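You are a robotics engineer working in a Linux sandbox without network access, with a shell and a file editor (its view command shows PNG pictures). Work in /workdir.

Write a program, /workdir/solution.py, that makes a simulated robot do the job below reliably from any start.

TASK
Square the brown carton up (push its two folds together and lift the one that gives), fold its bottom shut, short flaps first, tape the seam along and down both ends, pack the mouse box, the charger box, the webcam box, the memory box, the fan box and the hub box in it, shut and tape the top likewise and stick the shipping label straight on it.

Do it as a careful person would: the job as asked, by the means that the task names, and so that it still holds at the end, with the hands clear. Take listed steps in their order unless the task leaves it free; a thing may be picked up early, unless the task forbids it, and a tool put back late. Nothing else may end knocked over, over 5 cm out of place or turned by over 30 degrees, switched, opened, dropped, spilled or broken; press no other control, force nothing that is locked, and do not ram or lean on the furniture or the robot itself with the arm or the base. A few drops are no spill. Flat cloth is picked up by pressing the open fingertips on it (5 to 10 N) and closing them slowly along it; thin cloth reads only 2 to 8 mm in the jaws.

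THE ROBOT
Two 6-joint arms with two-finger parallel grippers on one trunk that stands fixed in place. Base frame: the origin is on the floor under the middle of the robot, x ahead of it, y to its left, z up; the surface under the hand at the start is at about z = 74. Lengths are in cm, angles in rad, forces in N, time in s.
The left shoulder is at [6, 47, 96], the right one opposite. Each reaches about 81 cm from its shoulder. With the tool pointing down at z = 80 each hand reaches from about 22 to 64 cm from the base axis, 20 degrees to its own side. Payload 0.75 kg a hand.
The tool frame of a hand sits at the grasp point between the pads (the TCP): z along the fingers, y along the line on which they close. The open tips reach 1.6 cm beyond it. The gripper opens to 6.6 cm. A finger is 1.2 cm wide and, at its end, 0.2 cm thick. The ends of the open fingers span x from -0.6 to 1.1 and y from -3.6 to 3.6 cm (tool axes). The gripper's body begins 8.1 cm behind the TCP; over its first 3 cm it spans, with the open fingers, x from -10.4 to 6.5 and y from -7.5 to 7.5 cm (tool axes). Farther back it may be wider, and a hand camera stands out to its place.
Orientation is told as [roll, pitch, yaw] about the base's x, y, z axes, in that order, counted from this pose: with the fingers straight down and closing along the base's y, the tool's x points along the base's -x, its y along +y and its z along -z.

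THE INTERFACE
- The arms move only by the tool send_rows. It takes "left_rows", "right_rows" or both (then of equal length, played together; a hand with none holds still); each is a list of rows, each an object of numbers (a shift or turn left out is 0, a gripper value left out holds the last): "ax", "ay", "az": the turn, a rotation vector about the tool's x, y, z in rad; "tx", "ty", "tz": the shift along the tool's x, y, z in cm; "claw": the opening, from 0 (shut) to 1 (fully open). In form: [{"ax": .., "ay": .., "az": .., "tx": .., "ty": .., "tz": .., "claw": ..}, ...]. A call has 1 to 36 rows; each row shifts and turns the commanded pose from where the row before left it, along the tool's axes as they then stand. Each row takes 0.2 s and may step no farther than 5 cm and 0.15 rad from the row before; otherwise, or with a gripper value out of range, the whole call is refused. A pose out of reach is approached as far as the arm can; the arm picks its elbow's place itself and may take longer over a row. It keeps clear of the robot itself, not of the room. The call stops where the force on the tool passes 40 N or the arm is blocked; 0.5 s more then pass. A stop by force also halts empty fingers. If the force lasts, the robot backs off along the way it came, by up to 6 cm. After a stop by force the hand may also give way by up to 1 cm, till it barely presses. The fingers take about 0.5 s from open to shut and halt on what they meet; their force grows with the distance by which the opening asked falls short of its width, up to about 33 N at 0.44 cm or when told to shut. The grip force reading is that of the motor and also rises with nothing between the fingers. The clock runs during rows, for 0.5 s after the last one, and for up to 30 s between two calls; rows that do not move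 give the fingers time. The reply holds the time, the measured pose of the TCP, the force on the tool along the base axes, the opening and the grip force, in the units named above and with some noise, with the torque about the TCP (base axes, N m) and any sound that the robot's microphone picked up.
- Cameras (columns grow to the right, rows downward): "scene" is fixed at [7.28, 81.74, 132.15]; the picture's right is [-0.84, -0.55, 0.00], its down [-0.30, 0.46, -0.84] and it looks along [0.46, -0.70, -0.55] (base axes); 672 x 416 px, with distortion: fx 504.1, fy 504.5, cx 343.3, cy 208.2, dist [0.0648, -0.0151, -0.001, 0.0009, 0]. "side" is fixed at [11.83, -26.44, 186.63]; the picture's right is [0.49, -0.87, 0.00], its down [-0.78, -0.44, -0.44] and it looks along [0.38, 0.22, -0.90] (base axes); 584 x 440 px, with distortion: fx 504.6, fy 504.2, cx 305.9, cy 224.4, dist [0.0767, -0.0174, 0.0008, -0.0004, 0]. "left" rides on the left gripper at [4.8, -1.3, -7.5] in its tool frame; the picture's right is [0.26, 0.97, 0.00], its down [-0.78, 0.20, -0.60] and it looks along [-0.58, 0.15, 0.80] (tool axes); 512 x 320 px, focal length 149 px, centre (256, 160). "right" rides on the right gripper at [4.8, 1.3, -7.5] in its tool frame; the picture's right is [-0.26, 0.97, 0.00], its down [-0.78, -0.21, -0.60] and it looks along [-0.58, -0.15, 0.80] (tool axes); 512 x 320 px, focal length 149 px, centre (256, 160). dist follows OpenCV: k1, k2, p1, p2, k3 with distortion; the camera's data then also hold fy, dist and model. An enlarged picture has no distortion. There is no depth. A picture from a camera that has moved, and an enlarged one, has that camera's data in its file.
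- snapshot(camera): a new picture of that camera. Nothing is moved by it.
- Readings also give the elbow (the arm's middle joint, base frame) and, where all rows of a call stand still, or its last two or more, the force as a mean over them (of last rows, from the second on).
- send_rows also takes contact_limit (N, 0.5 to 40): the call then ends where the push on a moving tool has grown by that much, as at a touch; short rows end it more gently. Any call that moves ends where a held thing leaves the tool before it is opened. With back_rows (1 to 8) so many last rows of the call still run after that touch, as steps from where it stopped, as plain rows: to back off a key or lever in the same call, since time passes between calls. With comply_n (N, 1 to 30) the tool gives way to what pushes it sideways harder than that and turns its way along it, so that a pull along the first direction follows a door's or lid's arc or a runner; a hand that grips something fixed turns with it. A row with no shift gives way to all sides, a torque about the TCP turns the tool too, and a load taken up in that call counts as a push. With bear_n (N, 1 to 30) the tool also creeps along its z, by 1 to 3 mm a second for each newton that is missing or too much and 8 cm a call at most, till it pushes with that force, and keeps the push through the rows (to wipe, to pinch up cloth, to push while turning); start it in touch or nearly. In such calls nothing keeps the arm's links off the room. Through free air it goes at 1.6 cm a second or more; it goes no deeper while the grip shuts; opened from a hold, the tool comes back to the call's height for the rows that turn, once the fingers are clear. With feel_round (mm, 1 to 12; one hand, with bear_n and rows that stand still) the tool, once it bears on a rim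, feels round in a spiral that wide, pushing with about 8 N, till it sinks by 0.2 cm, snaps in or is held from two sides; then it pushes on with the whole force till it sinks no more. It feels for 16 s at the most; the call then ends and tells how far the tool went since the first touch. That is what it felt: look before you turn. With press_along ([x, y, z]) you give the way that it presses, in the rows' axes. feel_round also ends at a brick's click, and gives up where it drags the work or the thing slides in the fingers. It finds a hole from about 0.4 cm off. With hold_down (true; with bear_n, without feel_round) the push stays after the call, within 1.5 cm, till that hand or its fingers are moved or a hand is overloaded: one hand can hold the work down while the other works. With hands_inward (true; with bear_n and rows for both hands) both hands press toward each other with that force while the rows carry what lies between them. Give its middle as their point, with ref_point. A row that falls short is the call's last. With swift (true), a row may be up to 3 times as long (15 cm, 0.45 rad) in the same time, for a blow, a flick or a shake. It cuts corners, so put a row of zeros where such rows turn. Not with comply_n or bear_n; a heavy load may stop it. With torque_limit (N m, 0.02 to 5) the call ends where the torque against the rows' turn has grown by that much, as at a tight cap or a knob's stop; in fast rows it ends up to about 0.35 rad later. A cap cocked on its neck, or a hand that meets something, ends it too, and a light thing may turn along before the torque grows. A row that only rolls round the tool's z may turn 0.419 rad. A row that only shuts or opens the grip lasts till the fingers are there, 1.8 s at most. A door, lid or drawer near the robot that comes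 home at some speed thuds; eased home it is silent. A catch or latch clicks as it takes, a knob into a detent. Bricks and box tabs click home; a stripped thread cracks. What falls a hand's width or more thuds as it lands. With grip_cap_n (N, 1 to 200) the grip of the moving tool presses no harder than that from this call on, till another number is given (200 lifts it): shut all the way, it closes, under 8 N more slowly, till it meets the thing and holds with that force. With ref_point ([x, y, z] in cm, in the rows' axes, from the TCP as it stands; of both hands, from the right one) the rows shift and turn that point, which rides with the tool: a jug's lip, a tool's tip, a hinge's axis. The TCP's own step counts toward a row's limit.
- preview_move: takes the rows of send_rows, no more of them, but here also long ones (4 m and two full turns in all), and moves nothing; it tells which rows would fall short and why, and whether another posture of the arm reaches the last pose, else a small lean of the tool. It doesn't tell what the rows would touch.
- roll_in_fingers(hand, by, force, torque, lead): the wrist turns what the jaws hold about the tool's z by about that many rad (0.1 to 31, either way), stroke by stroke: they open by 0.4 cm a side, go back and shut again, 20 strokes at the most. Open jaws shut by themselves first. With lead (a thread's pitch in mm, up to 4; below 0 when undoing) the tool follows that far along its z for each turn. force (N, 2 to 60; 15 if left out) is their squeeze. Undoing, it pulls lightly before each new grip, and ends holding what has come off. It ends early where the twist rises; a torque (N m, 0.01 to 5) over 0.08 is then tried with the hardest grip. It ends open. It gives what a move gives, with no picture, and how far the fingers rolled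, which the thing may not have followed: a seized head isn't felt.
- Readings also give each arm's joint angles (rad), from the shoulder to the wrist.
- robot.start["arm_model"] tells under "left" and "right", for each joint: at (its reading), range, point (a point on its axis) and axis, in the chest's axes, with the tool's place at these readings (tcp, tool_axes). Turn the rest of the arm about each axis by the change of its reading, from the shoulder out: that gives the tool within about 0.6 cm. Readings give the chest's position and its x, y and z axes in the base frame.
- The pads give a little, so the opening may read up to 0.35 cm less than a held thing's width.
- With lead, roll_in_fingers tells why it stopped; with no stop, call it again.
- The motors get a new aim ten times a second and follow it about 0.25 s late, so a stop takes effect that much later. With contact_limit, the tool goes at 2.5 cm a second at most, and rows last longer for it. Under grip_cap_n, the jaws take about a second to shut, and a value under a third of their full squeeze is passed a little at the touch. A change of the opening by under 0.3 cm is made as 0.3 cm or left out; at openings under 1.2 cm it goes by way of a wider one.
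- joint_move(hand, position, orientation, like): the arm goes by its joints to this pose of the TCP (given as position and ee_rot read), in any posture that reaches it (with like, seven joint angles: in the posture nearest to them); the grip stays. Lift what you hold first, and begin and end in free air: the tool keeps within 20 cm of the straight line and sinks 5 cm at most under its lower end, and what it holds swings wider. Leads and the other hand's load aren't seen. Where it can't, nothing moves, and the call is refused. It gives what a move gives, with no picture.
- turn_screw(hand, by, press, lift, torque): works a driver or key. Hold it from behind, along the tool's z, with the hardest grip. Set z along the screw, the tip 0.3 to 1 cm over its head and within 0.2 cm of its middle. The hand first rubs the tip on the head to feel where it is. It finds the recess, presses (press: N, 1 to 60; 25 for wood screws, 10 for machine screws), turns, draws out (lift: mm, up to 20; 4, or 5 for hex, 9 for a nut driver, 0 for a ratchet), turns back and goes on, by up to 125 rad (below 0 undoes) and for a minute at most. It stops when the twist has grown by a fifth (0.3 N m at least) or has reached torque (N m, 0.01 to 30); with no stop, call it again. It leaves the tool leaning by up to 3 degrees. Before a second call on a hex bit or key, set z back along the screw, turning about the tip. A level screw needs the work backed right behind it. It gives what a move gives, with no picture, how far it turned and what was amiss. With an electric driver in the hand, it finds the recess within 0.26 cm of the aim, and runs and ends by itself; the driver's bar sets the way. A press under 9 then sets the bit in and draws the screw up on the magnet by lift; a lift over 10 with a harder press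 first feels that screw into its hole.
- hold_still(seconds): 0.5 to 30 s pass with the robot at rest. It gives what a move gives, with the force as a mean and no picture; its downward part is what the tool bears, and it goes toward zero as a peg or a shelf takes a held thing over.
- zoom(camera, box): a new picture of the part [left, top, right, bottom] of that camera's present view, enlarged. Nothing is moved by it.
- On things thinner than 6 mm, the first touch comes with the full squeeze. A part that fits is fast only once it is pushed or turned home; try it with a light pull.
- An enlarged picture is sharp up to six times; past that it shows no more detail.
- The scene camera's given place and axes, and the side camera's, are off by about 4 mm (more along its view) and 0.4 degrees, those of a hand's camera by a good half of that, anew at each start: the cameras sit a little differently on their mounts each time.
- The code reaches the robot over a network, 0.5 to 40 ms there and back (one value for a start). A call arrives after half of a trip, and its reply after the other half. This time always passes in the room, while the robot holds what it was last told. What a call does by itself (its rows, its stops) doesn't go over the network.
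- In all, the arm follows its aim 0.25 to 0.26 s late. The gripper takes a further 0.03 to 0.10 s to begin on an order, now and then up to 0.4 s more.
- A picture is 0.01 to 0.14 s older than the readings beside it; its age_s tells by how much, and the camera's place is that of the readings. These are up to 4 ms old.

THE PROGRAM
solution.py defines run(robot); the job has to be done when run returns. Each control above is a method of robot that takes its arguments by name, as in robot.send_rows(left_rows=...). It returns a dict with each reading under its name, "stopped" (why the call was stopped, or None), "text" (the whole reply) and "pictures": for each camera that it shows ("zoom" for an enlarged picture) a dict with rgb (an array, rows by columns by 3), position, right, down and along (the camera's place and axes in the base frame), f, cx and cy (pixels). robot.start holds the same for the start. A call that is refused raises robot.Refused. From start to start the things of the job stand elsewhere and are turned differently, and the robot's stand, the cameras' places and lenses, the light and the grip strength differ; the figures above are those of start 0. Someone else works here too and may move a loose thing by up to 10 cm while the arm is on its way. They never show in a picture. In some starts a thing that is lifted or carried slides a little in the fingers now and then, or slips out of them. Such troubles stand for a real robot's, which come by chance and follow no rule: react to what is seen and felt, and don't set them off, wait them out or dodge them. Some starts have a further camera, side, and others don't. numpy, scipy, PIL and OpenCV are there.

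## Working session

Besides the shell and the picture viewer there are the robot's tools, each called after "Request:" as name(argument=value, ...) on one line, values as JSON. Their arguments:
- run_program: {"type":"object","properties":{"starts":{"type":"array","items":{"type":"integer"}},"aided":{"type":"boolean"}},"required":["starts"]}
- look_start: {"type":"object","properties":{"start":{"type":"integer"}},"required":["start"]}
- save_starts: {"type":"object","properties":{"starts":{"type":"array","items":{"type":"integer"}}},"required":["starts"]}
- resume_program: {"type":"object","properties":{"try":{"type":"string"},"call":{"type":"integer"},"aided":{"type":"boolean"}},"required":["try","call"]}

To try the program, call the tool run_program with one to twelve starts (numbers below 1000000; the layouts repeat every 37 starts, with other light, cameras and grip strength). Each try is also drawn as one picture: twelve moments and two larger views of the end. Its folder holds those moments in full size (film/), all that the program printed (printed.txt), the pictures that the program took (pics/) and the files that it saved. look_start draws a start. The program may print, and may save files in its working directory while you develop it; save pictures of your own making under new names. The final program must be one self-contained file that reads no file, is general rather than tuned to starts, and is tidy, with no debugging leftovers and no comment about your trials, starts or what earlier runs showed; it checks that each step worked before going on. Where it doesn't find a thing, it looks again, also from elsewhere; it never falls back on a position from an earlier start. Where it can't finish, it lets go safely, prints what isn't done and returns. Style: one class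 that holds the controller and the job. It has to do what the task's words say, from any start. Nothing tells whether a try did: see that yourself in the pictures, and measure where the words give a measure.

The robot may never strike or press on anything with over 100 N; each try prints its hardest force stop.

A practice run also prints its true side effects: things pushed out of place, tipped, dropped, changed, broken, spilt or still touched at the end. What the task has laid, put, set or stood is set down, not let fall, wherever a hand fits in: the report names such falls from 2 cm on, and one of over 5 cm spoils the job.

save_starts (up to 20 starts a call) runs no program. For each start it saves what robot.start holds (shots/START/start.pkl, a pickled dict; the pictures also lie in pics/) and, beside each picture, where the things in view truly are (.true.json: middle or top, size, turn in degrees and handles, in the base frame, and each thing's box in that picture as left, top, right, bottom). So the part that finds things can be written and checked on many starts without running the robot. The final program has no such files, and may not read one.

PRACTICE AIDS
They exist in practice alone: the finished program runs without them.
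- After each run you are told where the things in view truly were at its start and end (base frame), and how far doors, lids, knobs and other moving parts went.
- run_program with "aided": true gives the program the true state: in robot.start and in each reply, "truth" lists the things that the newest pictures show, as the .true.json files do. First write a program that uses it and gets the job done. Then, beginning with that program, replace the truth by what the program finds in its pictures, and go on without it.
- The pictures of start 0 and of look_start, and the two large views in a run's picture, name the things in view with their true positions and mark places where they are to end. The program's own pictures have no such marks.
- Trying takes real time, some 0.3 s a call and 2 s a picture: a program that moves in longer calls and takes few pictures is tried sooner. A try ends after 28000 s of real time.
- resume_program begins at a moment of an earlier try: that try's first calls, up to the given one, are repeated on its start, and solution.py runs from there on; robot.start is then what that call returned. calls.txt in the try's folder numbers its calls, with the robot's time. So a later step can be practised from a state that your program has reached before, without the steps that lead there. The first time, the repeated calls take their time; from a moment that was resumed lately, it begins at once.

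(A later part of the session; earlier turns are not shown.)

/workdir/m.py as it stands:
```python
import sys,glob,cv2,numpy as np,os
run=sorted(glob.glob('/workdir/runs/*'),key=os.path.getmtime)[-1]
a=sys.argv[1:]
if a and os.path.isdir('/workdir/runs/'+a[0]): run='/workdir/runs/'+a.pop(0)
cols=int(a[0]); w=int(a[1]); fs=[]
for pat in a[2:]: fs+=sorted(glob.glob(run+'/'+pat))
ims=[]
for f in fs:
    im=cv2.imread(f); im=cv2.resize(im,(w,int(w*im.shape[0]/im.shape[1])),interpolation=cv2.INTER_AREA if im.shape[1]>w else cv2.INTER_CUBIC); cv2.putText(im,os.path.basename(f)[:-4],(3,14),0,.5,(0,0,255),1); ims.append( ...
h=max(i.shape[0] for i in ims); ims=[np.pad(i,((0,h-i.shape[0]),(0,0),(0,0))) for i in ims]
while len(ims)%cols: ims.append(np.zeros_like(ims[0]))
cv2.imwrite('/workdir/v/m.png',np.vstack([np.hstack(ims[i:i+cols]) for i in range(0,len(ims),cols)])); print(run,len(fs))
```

View /workdir/v/ver.png

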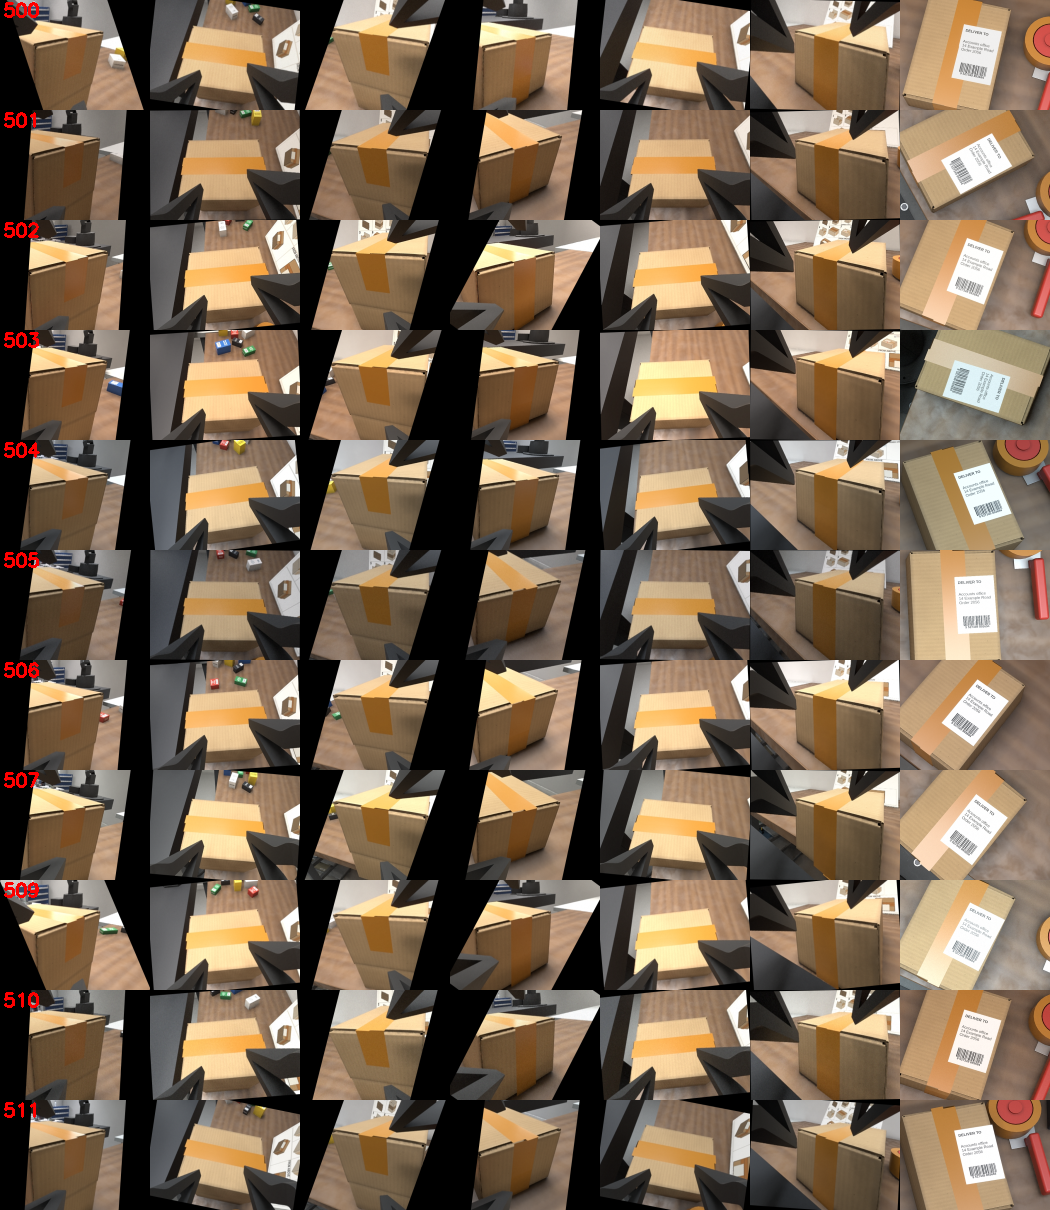

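View /workdir/runs/144_start508/film.png

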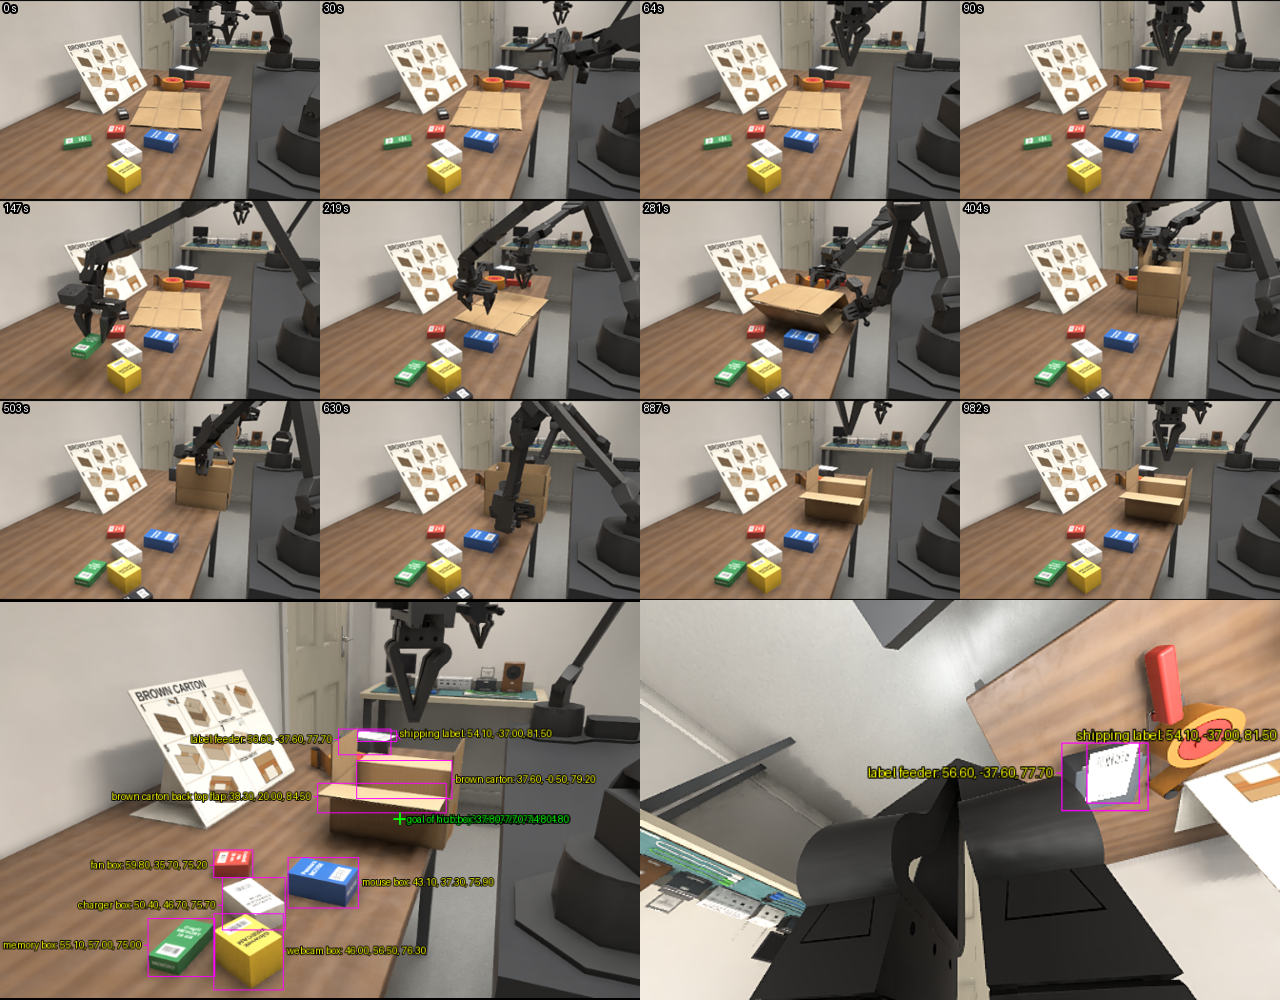

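```bash
cd /workdir && sed -n 1,262p p/g_job.py
```

```text
    # ------------------------------------------------------------ the boxes

    def lay_out_work(self):
        """Chooses the places where the carton is opened, stood up, taped and packed, clear of the tape gun.

        If the gun lies too far left for the arm to hold it out over the carton, it is to move over a little.
        """
        gun, feeder = self.things['gun'], solids_of(self.things['feeder'])
        solids = solids_of(gun)
        edge = corners(solids)[..., 1].max()
        shift = np.clip(edge + 16, 0, min(3.8, gap_between(lattice(solids, 1), feeder) - 1)) if edge > -14.5 else 0
        self.gun_home, edge = shifted(gun.pose, -shift * ACROSS), edge - shift
        hand_edge = hand_points(compose(self.gun_home, AT_HANDLE), ROUND_HANDLE)[:, 1].max()
        self.stand_place = vec(38.3, max(0, edge + 16), 0)
        self.tape_place = vec(37.6, max(-6, edge + 10, hand_edge + 9.6), 0)
        self.packing_place = vec(37.5, np.clip(edge + 24, 6, 9.5), 0)
        for y in max(9, edge + 31) + np.arange(10):
            self.flat_place = vec(44.3, y, TABLE), turn(UP * np.radians(-100))
            hand = hand_points(compose(self.flat_place, at_fold(-1, 28.5, .1, .55)), FULL_OPENING)
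            if gap_between(hand + shift * ACROSS, solids) > 1:
                break

    def work_room(self):
        """The room that the carton and the left hand need."""
        y = self.flat_place[0][1]
        return np.array([block((0, -90, 70), (110, max(27, y + 16), 99)), block((0, 0, 77), (110, y + 19, 99)),
                         block((28, 0, 78), (44, 47, 99))])

    def room_for(self, hand, pose, opening, others, spare=.8):
        """How much room the hand has at a box, up to 1 cm; below zero if it cannot get there with reach to spare."""
        farther = shifted(pose, spare * unit(pose[0] - SHOULDER[hand]))
        if self.leeway(hand, [shifted(pose, 8 * UP), shifted(farther, 8 * UP), farther, pose])[0] < .18:
            return -1
        points = hand_points(pose, opening)
        way_up = np.vstack([points + rise * UP for rise in (0, 3, 6)])
        return min(1, gap_between(way_up, np.vstack([PLATFORM, others])),
                   points[-len(BODY_POINTS):, 2].min() - TABLE - .5)

    def best_grasp(self, hand, name):
        """The cost, the pose in the box's axes and the opening of the best way to take a box."""
        item, size, others, best = self.things[name], BOXES[name], self.solids(name), (9, None, None)
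        for lean, flip in itertools.product(LEANS, range(4)):
            if awkwardness(lean) >= best[0]:
                break
            for shift in {0, -np.sign(lean[0]) * (size[flip % 2] / 2 - 1.6)}:
                way = gripping(size, flip, .5, shift, *lean)
                room = self.room_for(hand, compose(item.pose, way[0]), way[1], others) if way else -1
                cost = awkwardness(lean) + .02 * abs(shift) + 2 * (1 - room)
                if room > .1 and cost < best[0]:
                    best = cost, *way
        return best

    def packing_grasp(self, name, things):
        """The box's pose, turned so that it can be taken for packing, and how it is taken; None if it cannot."""
        plan, size, names = PACKING[name], BOXES[name], list(PACKING)
        grasp, opening = gripping(size, 2, plan.lift, plan.shift)
        later = names[names.index(name) + 1:] + ['carton']
        others = np.vstack([solids_of(item) for other, item in things.items() if other in later])
        poses = [compose(things[name].pose, (0 * UP, turn(UP * SQUARE * flip)))
                 for flip in range(0, 4, 1 if size[0] == size[1] else 2)]
        rooms = [self.room_for(LEFT, compose(pose, grasp), opening, others) for pose in poses]
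        return (poses[np.argmax(rooms)], grasp, opening) if max(rooms) > .4 else None

    def in_the_way(self, name, things):
        points = lattice(solids_of(things[name]), 2)
        return gap_between(points, self.work_room()) < 0 or not self.packing_grasp(name, things)

    def free_places(self, name):
        """Poses on the table where the box is out of the way and can be taken for packing."""
        size, found = BOXES[name], []
        others = np.vstack([self.solids(name), grown(self.work_room(), -.7)])
        places = grid(vec(46, 52.5, TABLE + size[2] / 2), 13.5, 22.5, 1.5).reshape(-1, 3)
        off_wood = np.clip(places[:, 1] + 6 - self.wood_end, 0, 6) * (3 if name == 'charger' else .3)
        for yaw in np.radians(np.arange(0, 180, 30)):
            points = lattice(solids_of(thing(name, 0 * UP, yaw)), 2.5)
            gaps = distances((places[:, None] + points).reshape(-1, 3), others).min(0).reshape(len(places), -1).min(1)
            costs = np.abs(gaps - 2.8) + np.interp(places[:, 1], (30, 54, 64, 75), (1, 0, 0, 3)) + off_wood
            found += [(cost, place, yaw) for cost, gap, place in zip(costs, gaps, places) if gap > 1.5]
        rest = {other: item for other, item in self.things.items() if other != name}
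        settled = [other for other in BOXES if other in rest and not self.in_the_way(other, rest)]
        for _, place, yaw in sorted(found, key=lambda entry: entry[0]):
            things = {**rest, name: thing(name, place, yaw)}
            if all(self.packing_grasp(other, things) for other in [name] + settled):
                yield from ((place, turn(UP * angle)) for angle in (yaw, yaw + np.pi))

    def handover_places(self, name):
        """Poses on top of the flat carton where the left hand can take over a box from the right one."""
        carton = self.things['carton'].pose
        places = [compose(carton, (vec(u, v, 1.15 + BOXES[name][2] / 2), np.eye(3)))[0] for u in range(0, 17, 2)
                  for v in (-4, 0, 4)]
        for place in sorted(places, key=lambda place: norm(place[:2] - (40, 4))):
            yield from ((place, turn(UP * yaw)) for yaw in np.radians(np.arange(0, 360, 30)))

    def take_box(self, hand, name, grasp, opening):
        frame = self.close_in(hand, name, grasp, opening, 3)
        if self.room_for(hand, compose(frame, grasp), opening, self.solids(name), 0) < -.1:
            raise RuntimeError(f'there is no room for the fingers at the {name} box')
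        self.move({hand: [grasp]}, 6, frame)
        if norm(self.lag(hand)) > 1.2:
            raise RuntimeError(f'the fingers do not get round the {name} box')
        self.grip(hand, 0)
        place, axes = compose(inverse(self.at(hand)), frame)
        across = np.abs(axes[1, :2]).argmax()
        if not BOXES[name][across] - .55 < self.width(hand) < opening - .3:
            raise RuntimeError(f'the {name} box is not in the fingers')
        self.things[name].pose, self.taken_from = compose(self.at(hand), (place * (1, 0, 1), axes)), frame
        self.hold(hand, name, 1.)
        self.move({hand: [shifted(self.aim(hand), 7 * UP)]}, 12)
        if self.width(hand) < BOXES[name][across] + .2:
            flush = turn(np.cross(axes[:, across], ACROSS * np.sign(axes[1, across]))) @ axes
            self.things[name].pose = compose(self.at(hand), (place * (1, 0, 1), flush))
            self.hold(hand, name, 1.)

    def set_box_down(self, hand):
        """Sets the held box down out of the way, or within the reach of the left hand; else back where it lay."""
        name = self.arm[hand].held
        opening, others = min(FULL_OPENING, self.width(hand) + 1.5), self.solids(name)
        places = self.free_places(name) if hand == LEFT else self.handover_places(name)
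        roomy = (place for place in places if self.room_for(hand, self.holding(hand, place), opening, others) > .3)
        place = next(roomy, self.taken_from)
        pose = self.holding(hand, place)
        self.approach(hand, [shifted(pose, 8 * UP), pose])
        self.lower_box(hand, pose)
        self.release(hand, opening)
        self.things[name].pose = place
        self.move({hand: [shifted(pose, 7 * UP)]}, 12)
        self.find(name, [hand])

    def lower_box(self, hand, pose):
        """One that has swung down in the fingers touches early, and is laid over on the end that it touches with."""
        if self.lower(hand, shifted(pose, 2 * UP)):
            self.settle(hand, within=.3)
        else:
            back = -np.copysign(1, self.arm[hand].grasp[0][0]) * unit(at_height(pose[1][:, 0], 0))
            rise = self.aim(hand)[0][2] - pose[0][2]
            self.move({hand: [shifted(pose, rise * mix(UP, back, angle)) for angle in (.3, .6, .9)]}, 3)
        self.move({hand: [pose]}, 4)

    def lay_flat(self, name):
        """Pushes over a box that stands on edge, to the side where there is more room, or the gun onto its plate."""
        (place, axes), others = self.things[name].pose, self.solids(name)
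        solids, way = solids_of(self.things[name]), -unit(at_height(axes[:, 2], 0))
        ways = sorted((way, -way), key=lambda way: -gap_between(at_height(place + 5 * way, TABLE + 1)[None], others))
        if name == 'gun':
            place, solids, ways = place + axes @ ROLL, placed(TAPE_ROLL, (place, axes)), [way]
        ends = corners(solids).reshape(-1, 3)
        height, behind = np.ptp(ends[:, 2]), np.ptp(ends @ way) / 2 + 1.5
        beyond = max(2.5, height / 2)
        for way, lean, hand, flip in itertools.product(ways, (0, .3, .6), HANDS, (1, -1)):
            fingers = mix(-UP, unit(at_height(place - SHOULDER[hand], 0)), lean), flip * np.cross(way, UP)
            run = [fingertips(at_height(place + along * way, TABLE + rise), *fingers) for along, rise in
                   ((-behind, height + 4), (-behind, .72 * height), (beyond, height), (beyond, height + 5))]
            if all(self.room_for(hand, pose, 0, others) > .3 for pose in run[1:3]):
                self.approach(hand, run, opening=0)
                self.settle(hand)
                self.move({hand: run[1:]}, 4)
                self.find_fallen(name, hand)
                break
        if upset(self.things[name]):
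            raise RuntimeError(f'the {name} cannot be laid flat')

    def move_box(self, names):
        """Moves the one of these boxes that is easiest to take; if they are hemmed in, the box nearest to them."""
        points = np.vstack([lattice(solids_of(self.things[name]), 2) for name in names])
        gaps = {name: gap_between(points, solids_of(item)) for name, item in self.things.items() if name in BOXES}
        neighbours = [[name] for name in sorted(gaps, key=gaps.get) if name not in names and gaps[name] < 6]
        for choice, hand in itertools.product([names] + neighbours, HANDS):
            name, (_, grasp, opening) = min(((name, self.best_grasp(hand, name)) for name in choice),
                                            key=lambda entry: entry[1][0])
            if grasp:
                self.park(*(other for other in HANDS if other != hand))
                self.take_box(hand, name, grasp, opening)
                return self.set_box_down(hand)
        raise RuntimeError(f'neither hand can take the {names[0]} box')

    def make_room(self):
        for _ in range(2 * len(BOXES)):
            names = [name for name in BOXES if self.in_the_way(name, self.things)]
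            if not names:
                return self.slide_gun_home()
            self.move_box(names)
        raise RuntimeError('the boxes are still in the way')

    def in_carton(self, name):
        place = compose(inverse(self.things['carton'].pose), self.things[name].pose)[0]
        return (np.abs(place) < (HALF_LENGTH, HALF_WIDTH, SHORT_HINGE - 1)).all()

    def pack(self, name):
        """Sets a box down in the carton. One that has fallen in is set down anew if the fingers can get at it."""
        plan = PACKING[name]
        self.park(RIGHT)
        if self.in_carton(name) and (upset(self.things[name]) or not self.best_grasp(LEFT, name)[1]):
            del self.things[name]
            return
        for _ in BOXES:
            if way := self.packing_grasp(name, self.things):
                break
            self.move_box([name])
        else:
            raise RuntimeError(f'the {name} box cannot be taken for packing')
        self.things[name].pose, grasp, opening = way
        self.take_box(LEFT, name, grasp, opening)
        carton, planned = self.things['carton'].pose, compose(packed(name), grasp)
        height = CARRYING_HEIGHT - carton[0][2]
        over = lifted(shifted(planned, plan.aside * ACROSS), height)
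        entry = vec(over[0][0] / 2, 19, height), over[1]
        self.approach(LEFT, [entry, over, planned], carton)
        carton = self.find('carton', [LEFT]).pose
        self.move({LEFT: [over]}, 15, carton)
        self.gauge(LEFT, vec(.7, .05, .7, .02, .15, .02))
        slid = self.arm[LEFT].grasp[0] - inverse(grasp)[0]
        if norm(slid) > 1.2 or norm(turn_of(self.arm[LEFT].grasp[1] @ grasp[1])) > .2:
            raise RuntimeError(f'the {name} box has slid in the fingers')
        goal = shifted(planned, -planned[1] @ slid)
        above = shifted(goal, (5.6 if plan.aside else 4) * UP)
        self.lower_into_carton(shifted(above, plan.aside * ACROSS))
        self.settle(LEFT, within=.15)
        self.move({LEFT: [above]}, 4, carton)
        self.lower_into_carton(goal)
        self.release(LEFT, self.width(LEFT) + .9)
        lying = plan.place + (FLOOR + BOXES[name][2] / 2) * UP, turn(UP * heading(plan.way))
        self.things[name].pose = compose(carton, lying)
        if name == 'webcam':
            carton = self.nudge_to_wall(goal, carton)
        self.move({LEFT: [lifted(goal, height)]}, 10, carton)
        self.check_packed(name)
        del self.things[name]
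        self.move({LEFT: [entry]}, 15, carton)

    def lower_into_carton(self, pose):
        if not self.lower(LEFT, compose(self.things['carton'].pose, pose)):
            raise RuntimeError(f'the {self.arm[LEFT].held} box does not go down into the carton')

    def nudge_to_wall(self, let_go, carton):
        """Pushes the box that was just let go up to the left wall, which leaves room for a long one beside it."""
        along = (let_go[0] + TIP * let_go[1][:, 2])[0]
        over, beside, pushed = ((vec(along, across, FLOOR + height) - TIP * let_go[1][:, 2], let_go[1])
                                for across, height in ((0, 7), (0, 3.4), (3.2, 3.4)))
        self.move({LEFT: [shifted(let_go, 4 * UP), over]}, 10, carton)
        self.grip(LEFT, 0)
        carton = self.find('carton', [LEFT]).pose
        self.move({LEFT: [over]}, 10, carton)
        self.settle(LEFT)
        self.move({LEFT: [beside, pushed, shifted(pushed, -ACROSS), over]}, 4, carton)
        return carton

    def check_packed(self, name):
        item = self.things[name]
        views = self.look(item.pose[0], 9, [LEFT])
        colour = max(search(item, [view], [evidence(view, item, self.solids(name))], 2, [0])[1] for view in views)
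        if colour < .2 and not self.spot(name, item, views):
            raise RuntimeError(f'the {name} box does not lie at its place in the carton')

    # ------------------------------------------------------------ squaring the carton up

    def touch(self, hand, frames):
        """A pose of the fingertips on the flat carton that they can keep while it slides through these poses."""
        middle, along = (0, range(-8, 3, 2)) if hand == LEFT else (22, range(20, 25, 2))
        for u, v in sorted(itertools.product(along, range(-10, 11, 2)), key=lambda at: np.hypot(at[0] - middle, at[1])):
            for lean in 0, .1:
                pose = fingertips(vec(u, v, 1.1), mix(-UP, SIDE[hand] * AHEAD, lean), -ACROSS)
                run = [compose(frame, shifted(pose, rise * UP)) for frame in frames for rise in (5, 0)]
```

```bash
cd /workdir && cat p/f_look.py; grep -n "BOXES = " -A4 p/b_things.py; grep -n "def upset" -A5 p/*.py; grep -n "PACKING = " -A12 p/*.py
```

```text
    # ------------------------------------------------------------ looking

    def picture(self, camera, box):
        joints = self.joints(camera) if camera in HANDS else None
        hidden = np.vstack([PLATFORM] + [grown(self.arm_solids(hand), .3) for hand in HANDS])
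        view = view_of(camera, self.robot.zoom(camera=camera, box=box)['pictures']['zoom'], joints, hidden)
        view.pose = camera_pose(view, self.error[camera])
        view.wood = wood_in(view, grown(self.solids(), 1), self.wood[camera])
        return view

    def look(self, point, radius, hands=(), fixed=True):
        """Enlarged pictures of what is round the point, from these hands and from the fixed cameras."""
        views = []
        for camera, picture in self.cameras.items():
            if camera in hands or fixed and camera not in HANDS:
                eye, axes = compose(self.at(camera), self.mount[camera]) if camera in HANDS else self.mount[camera]
                local, size = (point - eye) @ axes, vec(*picture['rgb'].shape[1::-1])
                scale = picture['f'] / max(local[2], 1)
                middle, half = local[:2] * scale + (picture['cx'], picture['cy']), radius * scale * vec(1.3, 1)
                low, high = np.clip([middle - half, middle + half], 0, size)
                if local[2] > 1 and (high - low).min() > 12:
                    views.append(self.picture(camera, np.r_[low, high].astype(int).tolist()))
        return views

    def look_around(self, hands):
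        """Pictures of the whole table, from the fixed cameras and from many postures of these hands."""
        self.park(*hands)
        views = [view for point in ((48, 38, 76), (62, 3, 82), (48, -36, 76)) for view in self.look(vec(*point), 24)]
        for hand in hands:
            for joints in CALIBRATION_POSTURES * MIRROR[hand]:
                if gap_between(hand_points(self.tool(hand, joints), FULL_OPENING), self.solids()) > 4:
                    self.travel(hand, joints)
                    self.wait(.5)
                    views.append(self.picture(hand, [76, 0, 436, 225]))
            self.park(hand)
        return views

    def peer(self, hand, eyes, point, radius):
        """Pictures of the point from the first of these places that the hand's camera can reach, if there is one."""
        obstacles = self.obstacles(hand)
        for eye, roll in itertools.product(eyes, np.radians((0, 30, -30, 60, -60, 90, -90, 120, -120, 150, -150, 180))):
            axes = axes_from(point - eye, np.cross(point - eye, UP)) @ turn(UP * roll) @ turn(-.35 * AHEAD)
            pose = compose((eye, axes), inverse(self.mount[hand]))
            joints = backward(hand, pose, self.error[hand], margin=.1)
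            if joints is not None and gap_between(hand_points(pose, FULL_OPENING), obstacles) > 2:
                self.travel(hand, joints, FULL_OPENING)
                return self.look(point, radius, [hand], fixed=False)
        return []

    def spot(self, name, item, views, half=None, loose=(), slack=0.):
        """The thing as the views show it, near its place or in a field round that; None if they do not."""
        axes = np.abs(item.pose[1].T)
        freedom = np.r_[axes @ ON_TABLE[:3], axes @ ON_TABLE[3:], [.1 * (i in loose) for i in range(len(item.angles))]]
        aslant = name != 'carton' and axes[2, 2] < .985
        match = best_match(item, views, self.solids(name), np.maximum(freedom, .2 * aslant), half)
        if not match:
            return None
        needed = .8 if name == 'carton' else .85 if apart(match.pose, item.pose) < 2 else .97
        if name in BOXES and upset(item):
            needed = 1.12
        return match if match.rating + slack > needed else None

    def spot_fallen(self, name, views, half):
        """The thing however it has come to lie: on the table, or on or in the carton."""
        carton, slack = solids_of(self.things['carton']), 0 if name in BOXES else .12

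        def likely(match):
            on_table = corners(solids_of(match))[..., 2].min() < TABLE + .5
            beside_carton = gap_between(at_height(match.pose[0], TABLE + .4)[None], carton) > .5
            return on_table == beside_carton and (name in BOXES or match.colour > .2)

        matches = filter(None, (self.spot(name, guess, views, half, slack=slack) for guess in falls(self.things[name])))
        return max(filter(likely, matches), key=lambda match: match.rating - .06 * upset(match), default=None)

    def find(self, name, hands=(), loose=()):
        """Looks where a thing is expected, then round about, then from many places."""
        item = self.things[name]
        ends = corners(solids_of(item)).reshape(-1, 3)
        middle, radius = ends.mean(0), norm(np.ptp(ends, axis=0)) * .45 + 3
        match = (self.spot(name, item, self.look(middle, radius, hands), None, loose)
                 or self.spot(name, item, self.look(middle, radius + 12, hands), (13, 13), loose))
        free = [hand for hand in HANDS if not self.arm[hand].held and norm(self.lag(hand)) < 1.2]
        if not match and name in (*BOXES, 'gun'):
            match = self.spot_fallen(name, self.look_around(free), (35, 60))
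        elif not match:
            views = self.look_around(free)
            matches = (self.spot(name, guess, views, (35, 60), loose) for guess in shearings(item))
            match = max(filter(None, matches), key=lambda match: match.rating, default=None)
        if not match:
            raise RuntimeError(f'the {name} is not to be seen')
        self.things[name] = thing(match.kind, match.pose[0], 0, match.angles, match.pose[1])
        if upset(match):
            raise RuntimeError(f'the {name} does not lie flat')
        for hand, arm in self.arm.items():
            if arm.held == name:
                self.hold(hand, name, arm.load)
        return self.things[name]

    def find_fallen(self, name, hand):
        """Looks for a thing that has slipped out of the hand."""
        self.things[name] = falls(self.things[name])[0]
        place = self.things[name].pose[0]
        views = self.look(place, 20, [hand], fixed=False)
        for way in (-ACROSS, ACROSS, AHEAD) if name == 'gun' else ():
            views += self.peer(hand, [place + out * way + rise * UP for out in (16, 8) for rise in (26, 34)], place, 26)
        self.park(hand)
        match = self.spot_fallen(name, views + self.look(place, 22), (14, 14))
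        if match:
            self.things[name] = thing(name, match.pose[0], axes=match.pose[1])
        elif name == 'gun':
            self.find(name)

    def hover(self, name, runs, opening=None):
        """Brings the hands to the first of their poses at a thing, and makes sure that it is there."""
        for _ in range(4):
            before = self.things[name].pose
            for hand, poses in runs.items():
                self.approach(hand, poses, before, opening)
            after = self.find(name, list(runs)).pose
            if apart(before, after) < 2:
                return after
        raise RuntimeError(f'the {name} does not stay in place')

    def close_in(self, hand, name, grasp, opening, height):
        """Brings the open fingers close above their place on a thing, and makes sure that it is still there."""
        for _ in range(3):
            frame = self.hover(name, {hand: [shifted(grasp, (height + 4) * UP), grasp]}, opening)
            self.move({hand: [shifted(grasp, height * UP)]}, 10, frame)
            self.settle(hand)
            if apart(frame, self.find(name, [hand]).pose) < .6:
                return frame
        raise RuntimeError(f'the {name} does not stay in place')

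    def gauge(self, hand, freedom):
        """Looks how the held thing sits in the fingers, between which it may have slid or pivoted."""
        arm = self.arm[hand]
        item, others = self.things[arm.held], self.solids(arm.held)
        radius = norm(np.ptp(corners(solids_of(item)).reshape(-1, 3), axis=0)) / 2 + 3
        views = self.look(item.pose[0], radius, [hand])
        images = [evidence(view, item, others) for view in views]

        def displaced(angle, slide):
            place, axes = compose(self.at(hand), compose((slide * UP, turn(ACROSS * angle)), arm.grasp))
            match = fit(thing(item.kind, place, axes=axes), views, others, freedom, (2., 1., .5))
            colour = search(match, views, images, 0, [0])[1]
            doubt = 0 if angle == slide == 0 else .14 + .07 * slide if colour > .35 else 9
            match.rating = match.quality + colour / 2 - doubt
            return match

        matches = (displaced(angle, slide) for angle in .09 * np.arange(-5, 6) for slide in (0, 1.2, 2.4))
        match = max(matches, key=lambda match: match.rating)
        if match.quality > .5:
            item.pose = match.pose
            self.hold(hand, arm.held, arm.load)

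    def learn_table(self, views, solids):
        """Learns the colour that the wood has in each camera, and where it gives way to the white table on the left."""
        for camera in self.cameras:
            colours = [table_colours(view, solids) for view in views if view.camera == camera]
            self.wood[camera] = np.median(np.vstack([255 * WOOD] + colours), 0)
        for view in views:
            view.wood = wood_in(view, solids, self.wood[view.camera])
        images = [balanced(view)[1] for view in views]
        for strip in grid(vec(50, 58, TABLE), 18, 16, 1):
            self.wood_end = strip[0, 1]
            saturation = np.concatenate([sample(image, project(view, strip)[None])[0][in_sight(view, strip, solids)]
                                         for view, image in zip(views, images)])
            if np.sum(saturation < .16) > .7 * len(saturation):
                break

    def survey(self):
        """Calibrates arms and cameras against each other, and finds the things."""
        for hand in HANDS:
            self.sync(hand)
        self.things = {}
        views = self.look_around(HANDS)
        rays = matched_rays(views)
        if adjust(views, self.error, rays, (.08, .04, .02, .01, .005, .003)) < 100:
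            raise RuntimeError('the cameras share too little to be calibrated')

        def locate(name, guess, half):
            match = self.spot(name, guess, views, half, slack=.2)
            if not match:
                raise RuntimeError(f'the {name} is not to be seen')
            self.things[name] = match

        flat = thing('lying', (40, 8, TABLE), -SQUARE, (np.radians(88), 0, 0, 0, 0))
        self.learn_table(views, grown(solids_of(flat), 4))
        locate('carton', flat, (22, 25))
        self.learn_table(views, grown(self.solids(), 1))
        locate('gun', thing('gun', (44, -32, TABLE + REST_HEIGHT['gun'])), (20, 28))
        locate('feeder', thing('feeder', (52, -46, TABLE + REST_HEIGHT['feeder'])), (26, 24))
        for name in 'mouse', 'webcam', 'memory', 'fan', 'charger', 'hub':
            guess = thing(name, (52, self.wood_end / 2 - 14, TABLE + BOXES[name][2] / 2))
            locate(name, guess, (24, self.wood_end / 2 + 10))
        for _ in range(2):
            adjust(views, self.error, rays, (.003, .002), list(self.things.values()))
            for name, item in self.things.items():
                self.things[name] = fit(item, views, self.solids(name), np.r_[ON_TABLE, 0 * item.angles], (.6, .4))
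        self.things = {name: thing(item.kind, item.pose[0], 0, item.angles, item.pose[1])
                       for name, item in self.things.items()}
        self.lay_out_work()

5:BOXES = {'hub': vec(7.4, 3.6, 2.4), 'fan': vec(5.5, 5.5, 2.4), 'memory': vec(8, 4.2, 2),
6-         'webcam': vec(7, 5, 4.6), 'mouse': vec(9.6, 5.6, 3.8), 'charger': vec(9, 4.8, 3.4)}
7-HALF_LENGTH, HALF_WIDTH, CARD, FLAP = 11., 8., .3, 8.1
8-SHORT_HINGE, LONG_HINGE, LID = 4.7, 5.1, 5.35
9-SQUARE = np.pi / 2
p/b_things.py:98:def upset(item):
p/b_things.py-99-    """Whether it is a box that does not lie flat, or the tape gun on its rim."""
p/b_things.py-100-    return abs(item.pose[1][2, 2]) < (.985 if item.kind in BOXES else .7 if item.kind == 'gun' else 0)
p/b_things.py-101-
p/b_things.py-102-
p/b_things.py-103-def nudged(item, by):
p/d_poses.py:150:PACKING = {name: SimpleNamespace(place=vec(*place), way=way, out=out, lean=np.radians(lean),
p/d_poses.py-151-                                 lift=lift, shift=shift, aside=aside)
p/d_poses.py-152-           for name, place, way, out, lean, lift, shift, aside in (
p/d_poses.py-153-               ('hub', (6.2, 3.3, 0), ACROSS, AHEAD, 25, 1.1, -2.2, 0),
p/d_poses.py-154-               ('fan', (7.15, -4, 0), ACROSS, AHEAD, 25, 1.1, 1.3, 0),
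p/d_poses.py-155-               ('memory', (-6.5, -1.5, 0), ACROSS, -AHEAD, 25, .8, 0, 0),
p/d_poses.py-156-               ('webcam', (0, 5.5, 0), -AHEAD, ACROSS, 15, 3.2, 1.8, -1.2),
p/d_poses.py-157-               ('mouse', (0, -3.05, -.2), ACROSS, AHEAD, 0, 1.6, 0, 1.4),
p/d_poses.py-158-               ('charger', (0, -2.5, 3.6), ACROSS, AHEAD, 0, 1.2, 0, 0))}
p/d_poses.py-159-FLOOR = -4.4
p/d_poses.py-160-
p/d_poses.py-161-
p/d_poses.py-162-def packed(name):
```

```bash
cd /workdir && awk '{printf "%s:%s:%s ", $1,$2,substr($4,1,1)}' runs/144_start508/calls.txt | tr ' ' '\n' | sed -n '60,140p;430,555p' | tr '\n' ' '; cat pic.py
```

```text
60:105.8:s 61:139.1:s 62:139.1:z 63:139.2:z 64:139.2:z 65:140.5:s 66:140.5:z 67:140.6:z 68:140.6:z 69:141.9:s 70:143.4:s 71:144.5:s 72:147.4:s 73:148.3:s 74:149.2:s 75:149.9:s 76:150.7:s 77:151.4:s 78:152.5:s 79:153.8:s 80:154.9:s 81:154.9:z 82:155.0:z 83:155.0:z 84:161.1:s 85:161.1:z 86:161.2:z 87:161.2:z 88:162.4:s 89:163.4:s 90:164.3:s 91:165.2:s 92:165.2:z 93:165.2:z 94:165.3:z 95:166.5:s 96:168.1:s 97:169.2:s 98:175.4:s 99:176.3:s 100:177.1:s 101:177.8:s 102:178.5:s 103:179.2:s 104:180.3:s 105:181.6:s 106:182.9:s 107:182.9:z 108:182.9:z 109:183.0:z 110:186.8:s 111:186.8:z 112:186.8:z 113:186.9:z 114:188.4:s 115:188.4:z 116:188.5:z 117:188.5:z 118:190.3:s 119:191.9:s 120:193.8:s 121:195.3:s 122:196.8:s 123:196.8:z 124:196.9:z 125:196.9:z 126:201.7:s 127:204.3:s 128:204.3:z 129:204.3:z 130:204.4:z 131:204.4:z 132:206.4:s 133:207.7:s 134:211.6:s 135:213.7:s 136:213.8:z 137:213.8:z 138:213.8:z 139:213.9:z 140:219.2:s 430:721.6:s 431:721.6:z 432:721.6:z 433:721.6:z 434:722.1:z 435:722.2:z 436:722.2:z 437:725.1:s 438:725.1:z 439:725.2:z 440:725.3:z 441:725.3:z 442:725.3:z 443:725.4:z 444:726.5:h 445:726.5:z 446:732.1:s 447:733.1:h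 448:733.1:z 449:740.5:s 450:741.6:h 451:741.6:z 452:746.8:s 453:747.8:h 454:747.8:z 455:752.2:s 456:753.2:h 457:753.2:z 458:758.6:s 459:759.6:h 460:759.7:z 461:763.0:s 462:764.1:h 463:764.1:z 464:769.7:s 465:770.7:h 466:770.7:z 467:778.1:s 468:779.2:h 469:779.2:z 470:784.4:s 471:785.4:h 472:785.4:z 473:789.8:s 474:790.8:h 475:790.8:z 476:796.4:s 477:797.4:h 478:797.4:z 479:801.0:s 480:819.5:s 481:821.0:s 482:823.1:s 483:824.6:s 484:826.8:s 485:828.5:s 486:830.2:s 487:830.3:z 488:830.3:z 489:837.2:s 490:838.1:s 491:842.8:s 492:842.9:z 493:847.2:s 494:847.3:z 495:847.3:z 496:854.3:s 497:856.5:s 498:858.1:s 499:860.2:s 500:861.9:s 501:863.7:s 502:863.7:z 503:863.8:z 504:870.5:s 505:871.5:s 506:876.2:s 507:876.2:z 508:880.6:s 509:880.6:z 510:880.7:z 511:886.6:s 512:888.7:s 513:890.3:s 514:892.6:s 515:894.3:s 516:896.1:s 517:896.1:z 518:896.1:z 519:904.5:s 520:905.4:s 521:911.2:s 522:911.2:z 523:917.2:s 524:917.2:z 525:917.3:z 526:923.8:s 527:925.9:s 528:927.4:s 529:929.6:s 530:931.3:s 531:933.0:s 532:933.1:z 533:933.1:z 534:939.8:s 535:940.7:s 536:945.5:s 537:945.5:z 538:949.9:s 539:949.9:z 540:950.0:z 541:955.2:s 542:957.3:s 543:958.8:s 544:960.9:s 545:962.7:s 546:964.4:s 547:964.4:z 548:964.5:z 549:971.4:s 550:972.3:s 551:977.1:s 552:977.1:z 553:981.5:s 554:981.5:z 555:981.5:z """python3 pic.py RUN CALL... -> montage of the zoom pictures of these calls"""
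import sys,glob,os,subprocess
d='/workdir/runs/'+sys.argv[1]
z=[int(l.split()[0]) for l in open(d+'/calls.txt') if l.split()[3].startswith('zoom')]
pics=sorted(glob.glob(d+'/pics/*_zoom.png'),key=lambda f:int(os.path.basename(f).split('_')[0]))
want=[]
for a in sys.argv[2:]:
    lo,_,hi=a.partition('-'); want+=[p for c,p in zip(z,pics) if int(lo)<=c<=int(hi or lo)]
subprocess.run(['python3','/workdir/m.py',sys.argv[1],os.environ.get('C','4'),os.environ.get('W','340')]+['pics/'+os.path.basename(p) for p in want])
```

```bash
cd /workdir && C=5 W=280 python3 pic.py 144_start508 123-131 431-443 487-495 502-510 547-553
```

```text
/workdir/runs/144_start508 32
```

View /workdir/v/m.png

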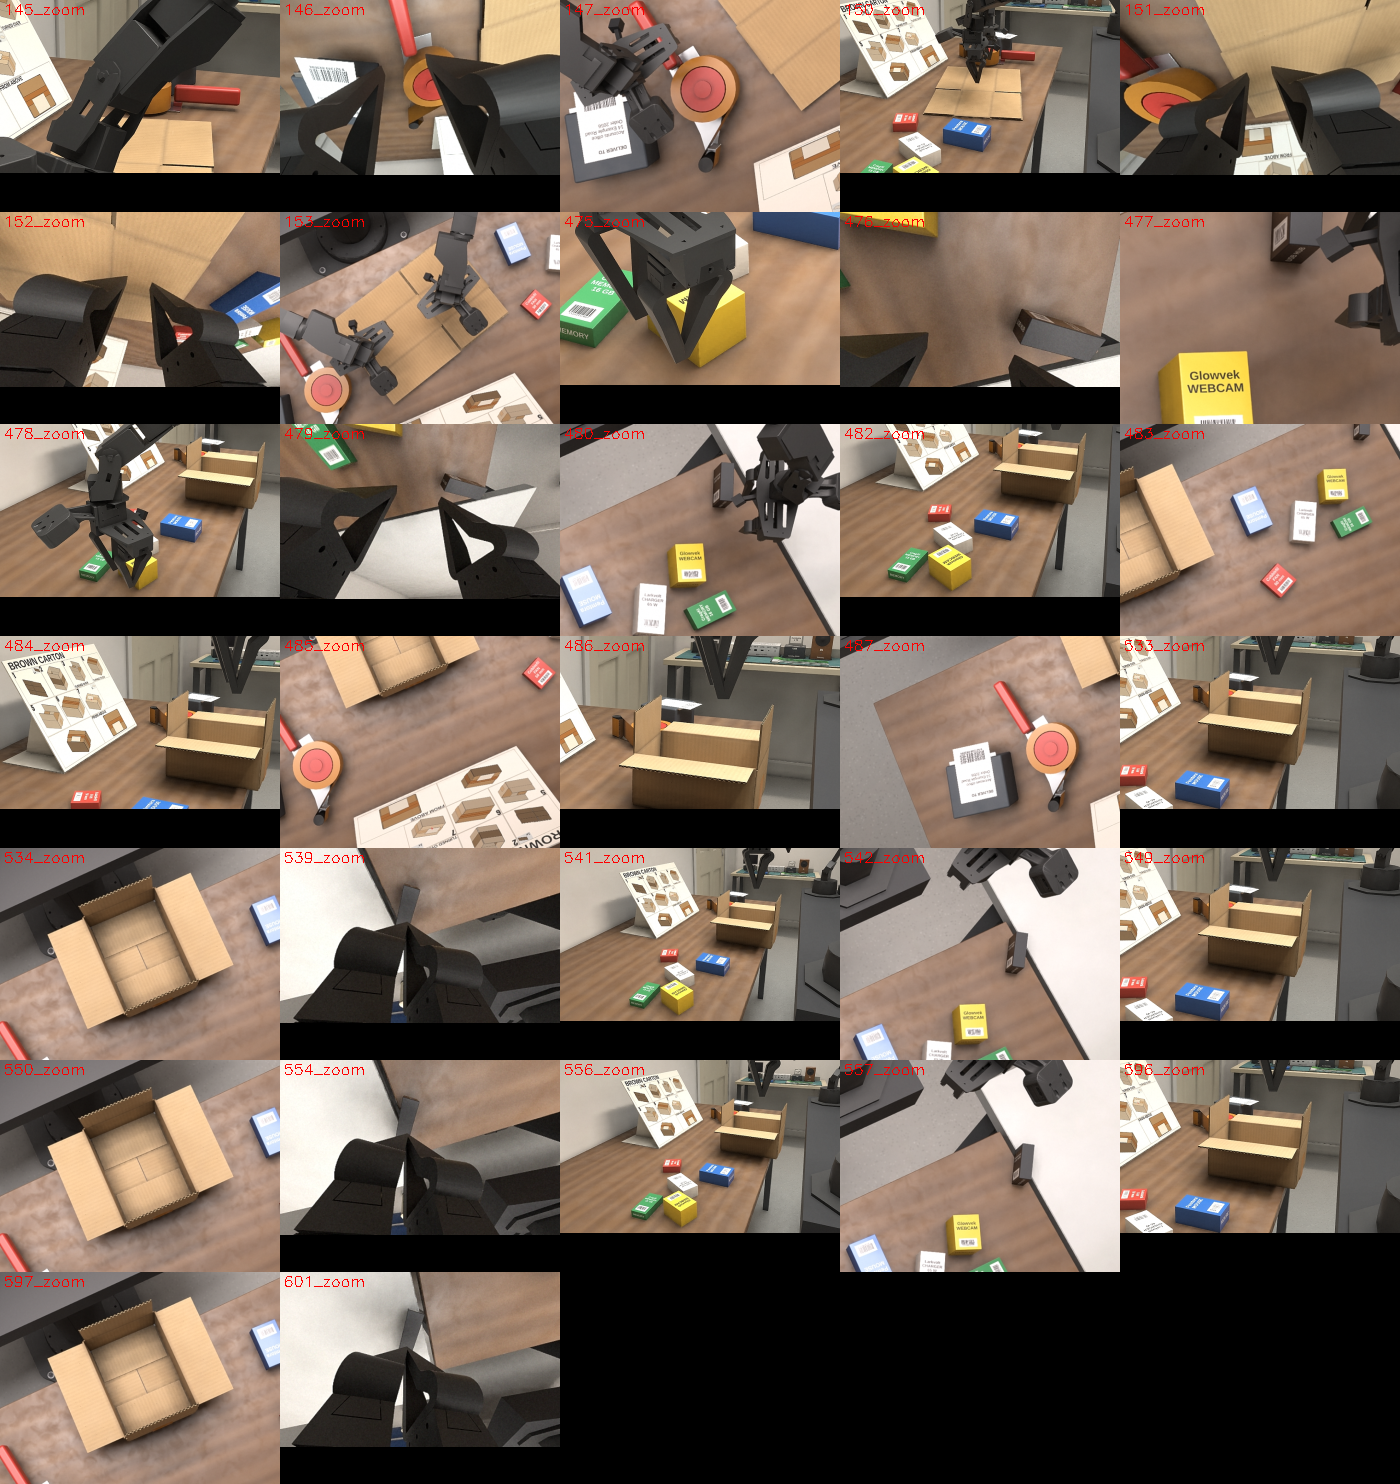

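```bash
cd /workdir && grep -n "def approach" -B1 -A75 p/e_arms.py | cut -d- -f2- | cut -c1-130; grep -n "def falls" -A16 p/*.py | cut -d- -f3-; grep -n "def fingertips" -A6 p/*.py | cut -d- -f3-; grep -n "def gripping" -A12 p/*.py | cut -d- -f3-; grep -n "def axes_from" -A6 p/*.py | cut -d- -f3-;  grep -n "def free_hand" -A42 p/g_job.py | cut -d- -f2-
```

```text
306:    def approach(self, hand, poses, frame=(np.zeros(3), np.eye(3)), opening=None):
        """Travels to the first pose, in a posture from which the others can be followed."""
        goal = self.posture(hand, [compose(frame, pose) for pose in poses])
        if goal is None:
            raise RuntimeError('a pose is out of reach')
        self.travel(hand, goal, opening)

    def park(self, *hands):
        for hand in hands:
            self.travel(hand, PARK * MIRROR[hand])

p/b_things.py:75:def falls(item):
    """The ways in which a thing may have come to lie: level, on edge or aslant; a box also on top of something."""
    kind, place, solids = item.kind, item.pose[0], shape(item.kind, ())[0]
    if kind in BOXES:
        heights = BOXES[kind][2] / 2 + vec(0, .9, 3.2, 4.5)
        tilts = [turn(angle * axis) for angle in (SQUARE, .5, -.5) for axis in (AHEAD, ACROSS)]
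    else:
        heights, solids = [REST_HEIGHT[kind]], solids[1:]
        tilts = [turn(pitch * ACROSS) @ turn(roll * SQUARE * AHEAD)
                 for roll, pitch in ((-.2, .3), (-1, 0), (-1, -.3), (-1, -.6), (-1, .85), (1, -.12), (1, -.45))]
    ways = [thing(kind, at_height(place, TABLE + height), heading(item.pose[1][:, 0])) for height in heights]
    for axes in tilts:
        lowest = corners(placed(solids, (0 * UP, axes)))[..., 2].min()
        ways.append(thing(kind, at_height(place, TABLE - lowest), axes=axes))
    return ways


p/a_geo.py:74:def fingertips(point, z, x):
    """The tool pose that has the ends of the fingers at the point."""
    axes = axes_from(z, x)
    return point - TIP * axes[:, 2], axes


def shifted(pose, by):
p/d_poses.py:127:def gripping(size, flip, lift, shift, tilt=0., roll=0., skew=0.):
    """Fingers round a box, and their opening; None if they do not fit it so."""
    across = size[(flip + 1) % 2]
    need = across / np.cos(skew) + 1.3 * abs(np.tan(skew)) + 1.6 * abs(np.tan(roll))
    axes = turn(UP * (flip * SQUARE + skew)) @ turn(AHEAD * roll) @ turn(ACROSS * tilt) @ DOWNWARD
    opening = min(FULL_OPENING, need + 1.8)
    height = max(lift, .35 + .6 * abs(axes[2, 0]) + opening / 2 * abs(axes[2, 1]), size[2] - 2.2)
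    if need > 6.15 or height + across / 2 * abs(axes[2, 1]) > size[2] - .6:
        return None
    tip = (height - size[2] / 2) * UP - shift * mix(AHEAD, ACROSS, flip * SQUARE)
    return (tip - TIP * axes[:, 2], axes), opening


p/a_geo.py:67:def axes_from(z, x):
    """Axes with this z, and with their x as near to the given one as can be."""
    z = unit(z)
    x = unit(x - (x @ z) * z)
    return np.column_stack([x, np.cross(z, x), z])


851:    def free_hand(self, hand):
        """Puts down what the hand holds, or looks where it has fallen, and draws the hand back."""
        name, width = self.arm[hand].held, self.width(hand)
        if name == 'gun' and width > 1.5:
            if self.gun_hangs:
                self.back_off(hand)
            return self.put_gun_back()
        if name in BOXES and width > 1.5:
            self.back_off(hand)
            return self.set_box_down(hand)
        if name == 'carton' and width > .1:
            lowest = corners(solids_of(self.things[name]))[..., 2].min()
            self.move({hand: [shifted(self.aim(hand), (TABLE - lowest) * UP)]}, 4)
        if name or width > .1:
            self.release(hand, min(FULL_OPENING, width + 1.5))
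        self.back_off(hand)
        if name not in (None, 'carton'):
            self.find_fallen(name, hand)

    def fetch_carton(self):
        """Slides a carton that has been pushed aside back to its place, if one of its flaps can be taken."""
        carton, home = self.things['carton'], self.carton_home
        others = np.vstack([TABLE_TOP, PLATFORM, self.solids('carton')])
        for lean, index, hand, flip in itertools.product((0, .45, -.45, .85, -.85), range(1, 5), HANDS, (1, -1)):
            clear, grasp = (round_flap(index, carton.angles, lean, flip, back) for back in (6, 0))
            run = [clear, grasp] + [compose(inverse(carton.pose), compose(home, pose)) for pose in (grasp, clear)]
            poses = [compose(carton.pose, pose) for pose in run]
            points = np.array([hand_points(pose, 3) for pose in poses])
            room = min(gap_between(np.vstack(points), others), gap_between(np.vstack(points[:2]), solids_of(carton)))
            if room > .6 and self.posture(hand, poses) is not None:
                frame = self.hover('carton', {hand: run}, 3)
                self.move({hand: [grasp]}, 4, frame)
                self.grip_flap(hand)
                self.move({hand: [self.holding(hand, home)]}, 4)
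                self.let_go_of_flap(hand)
                self.find('carton', [hand], [index])
                return self.park(hand)

    def recover(self):
        """Takes the hands away and looks at the carton anew; long flaps that are not taped have sprung up."""
        for hand in LEFT, RIGHT:
            self.free_hand(hand)
        self.park(*HANDS)
```

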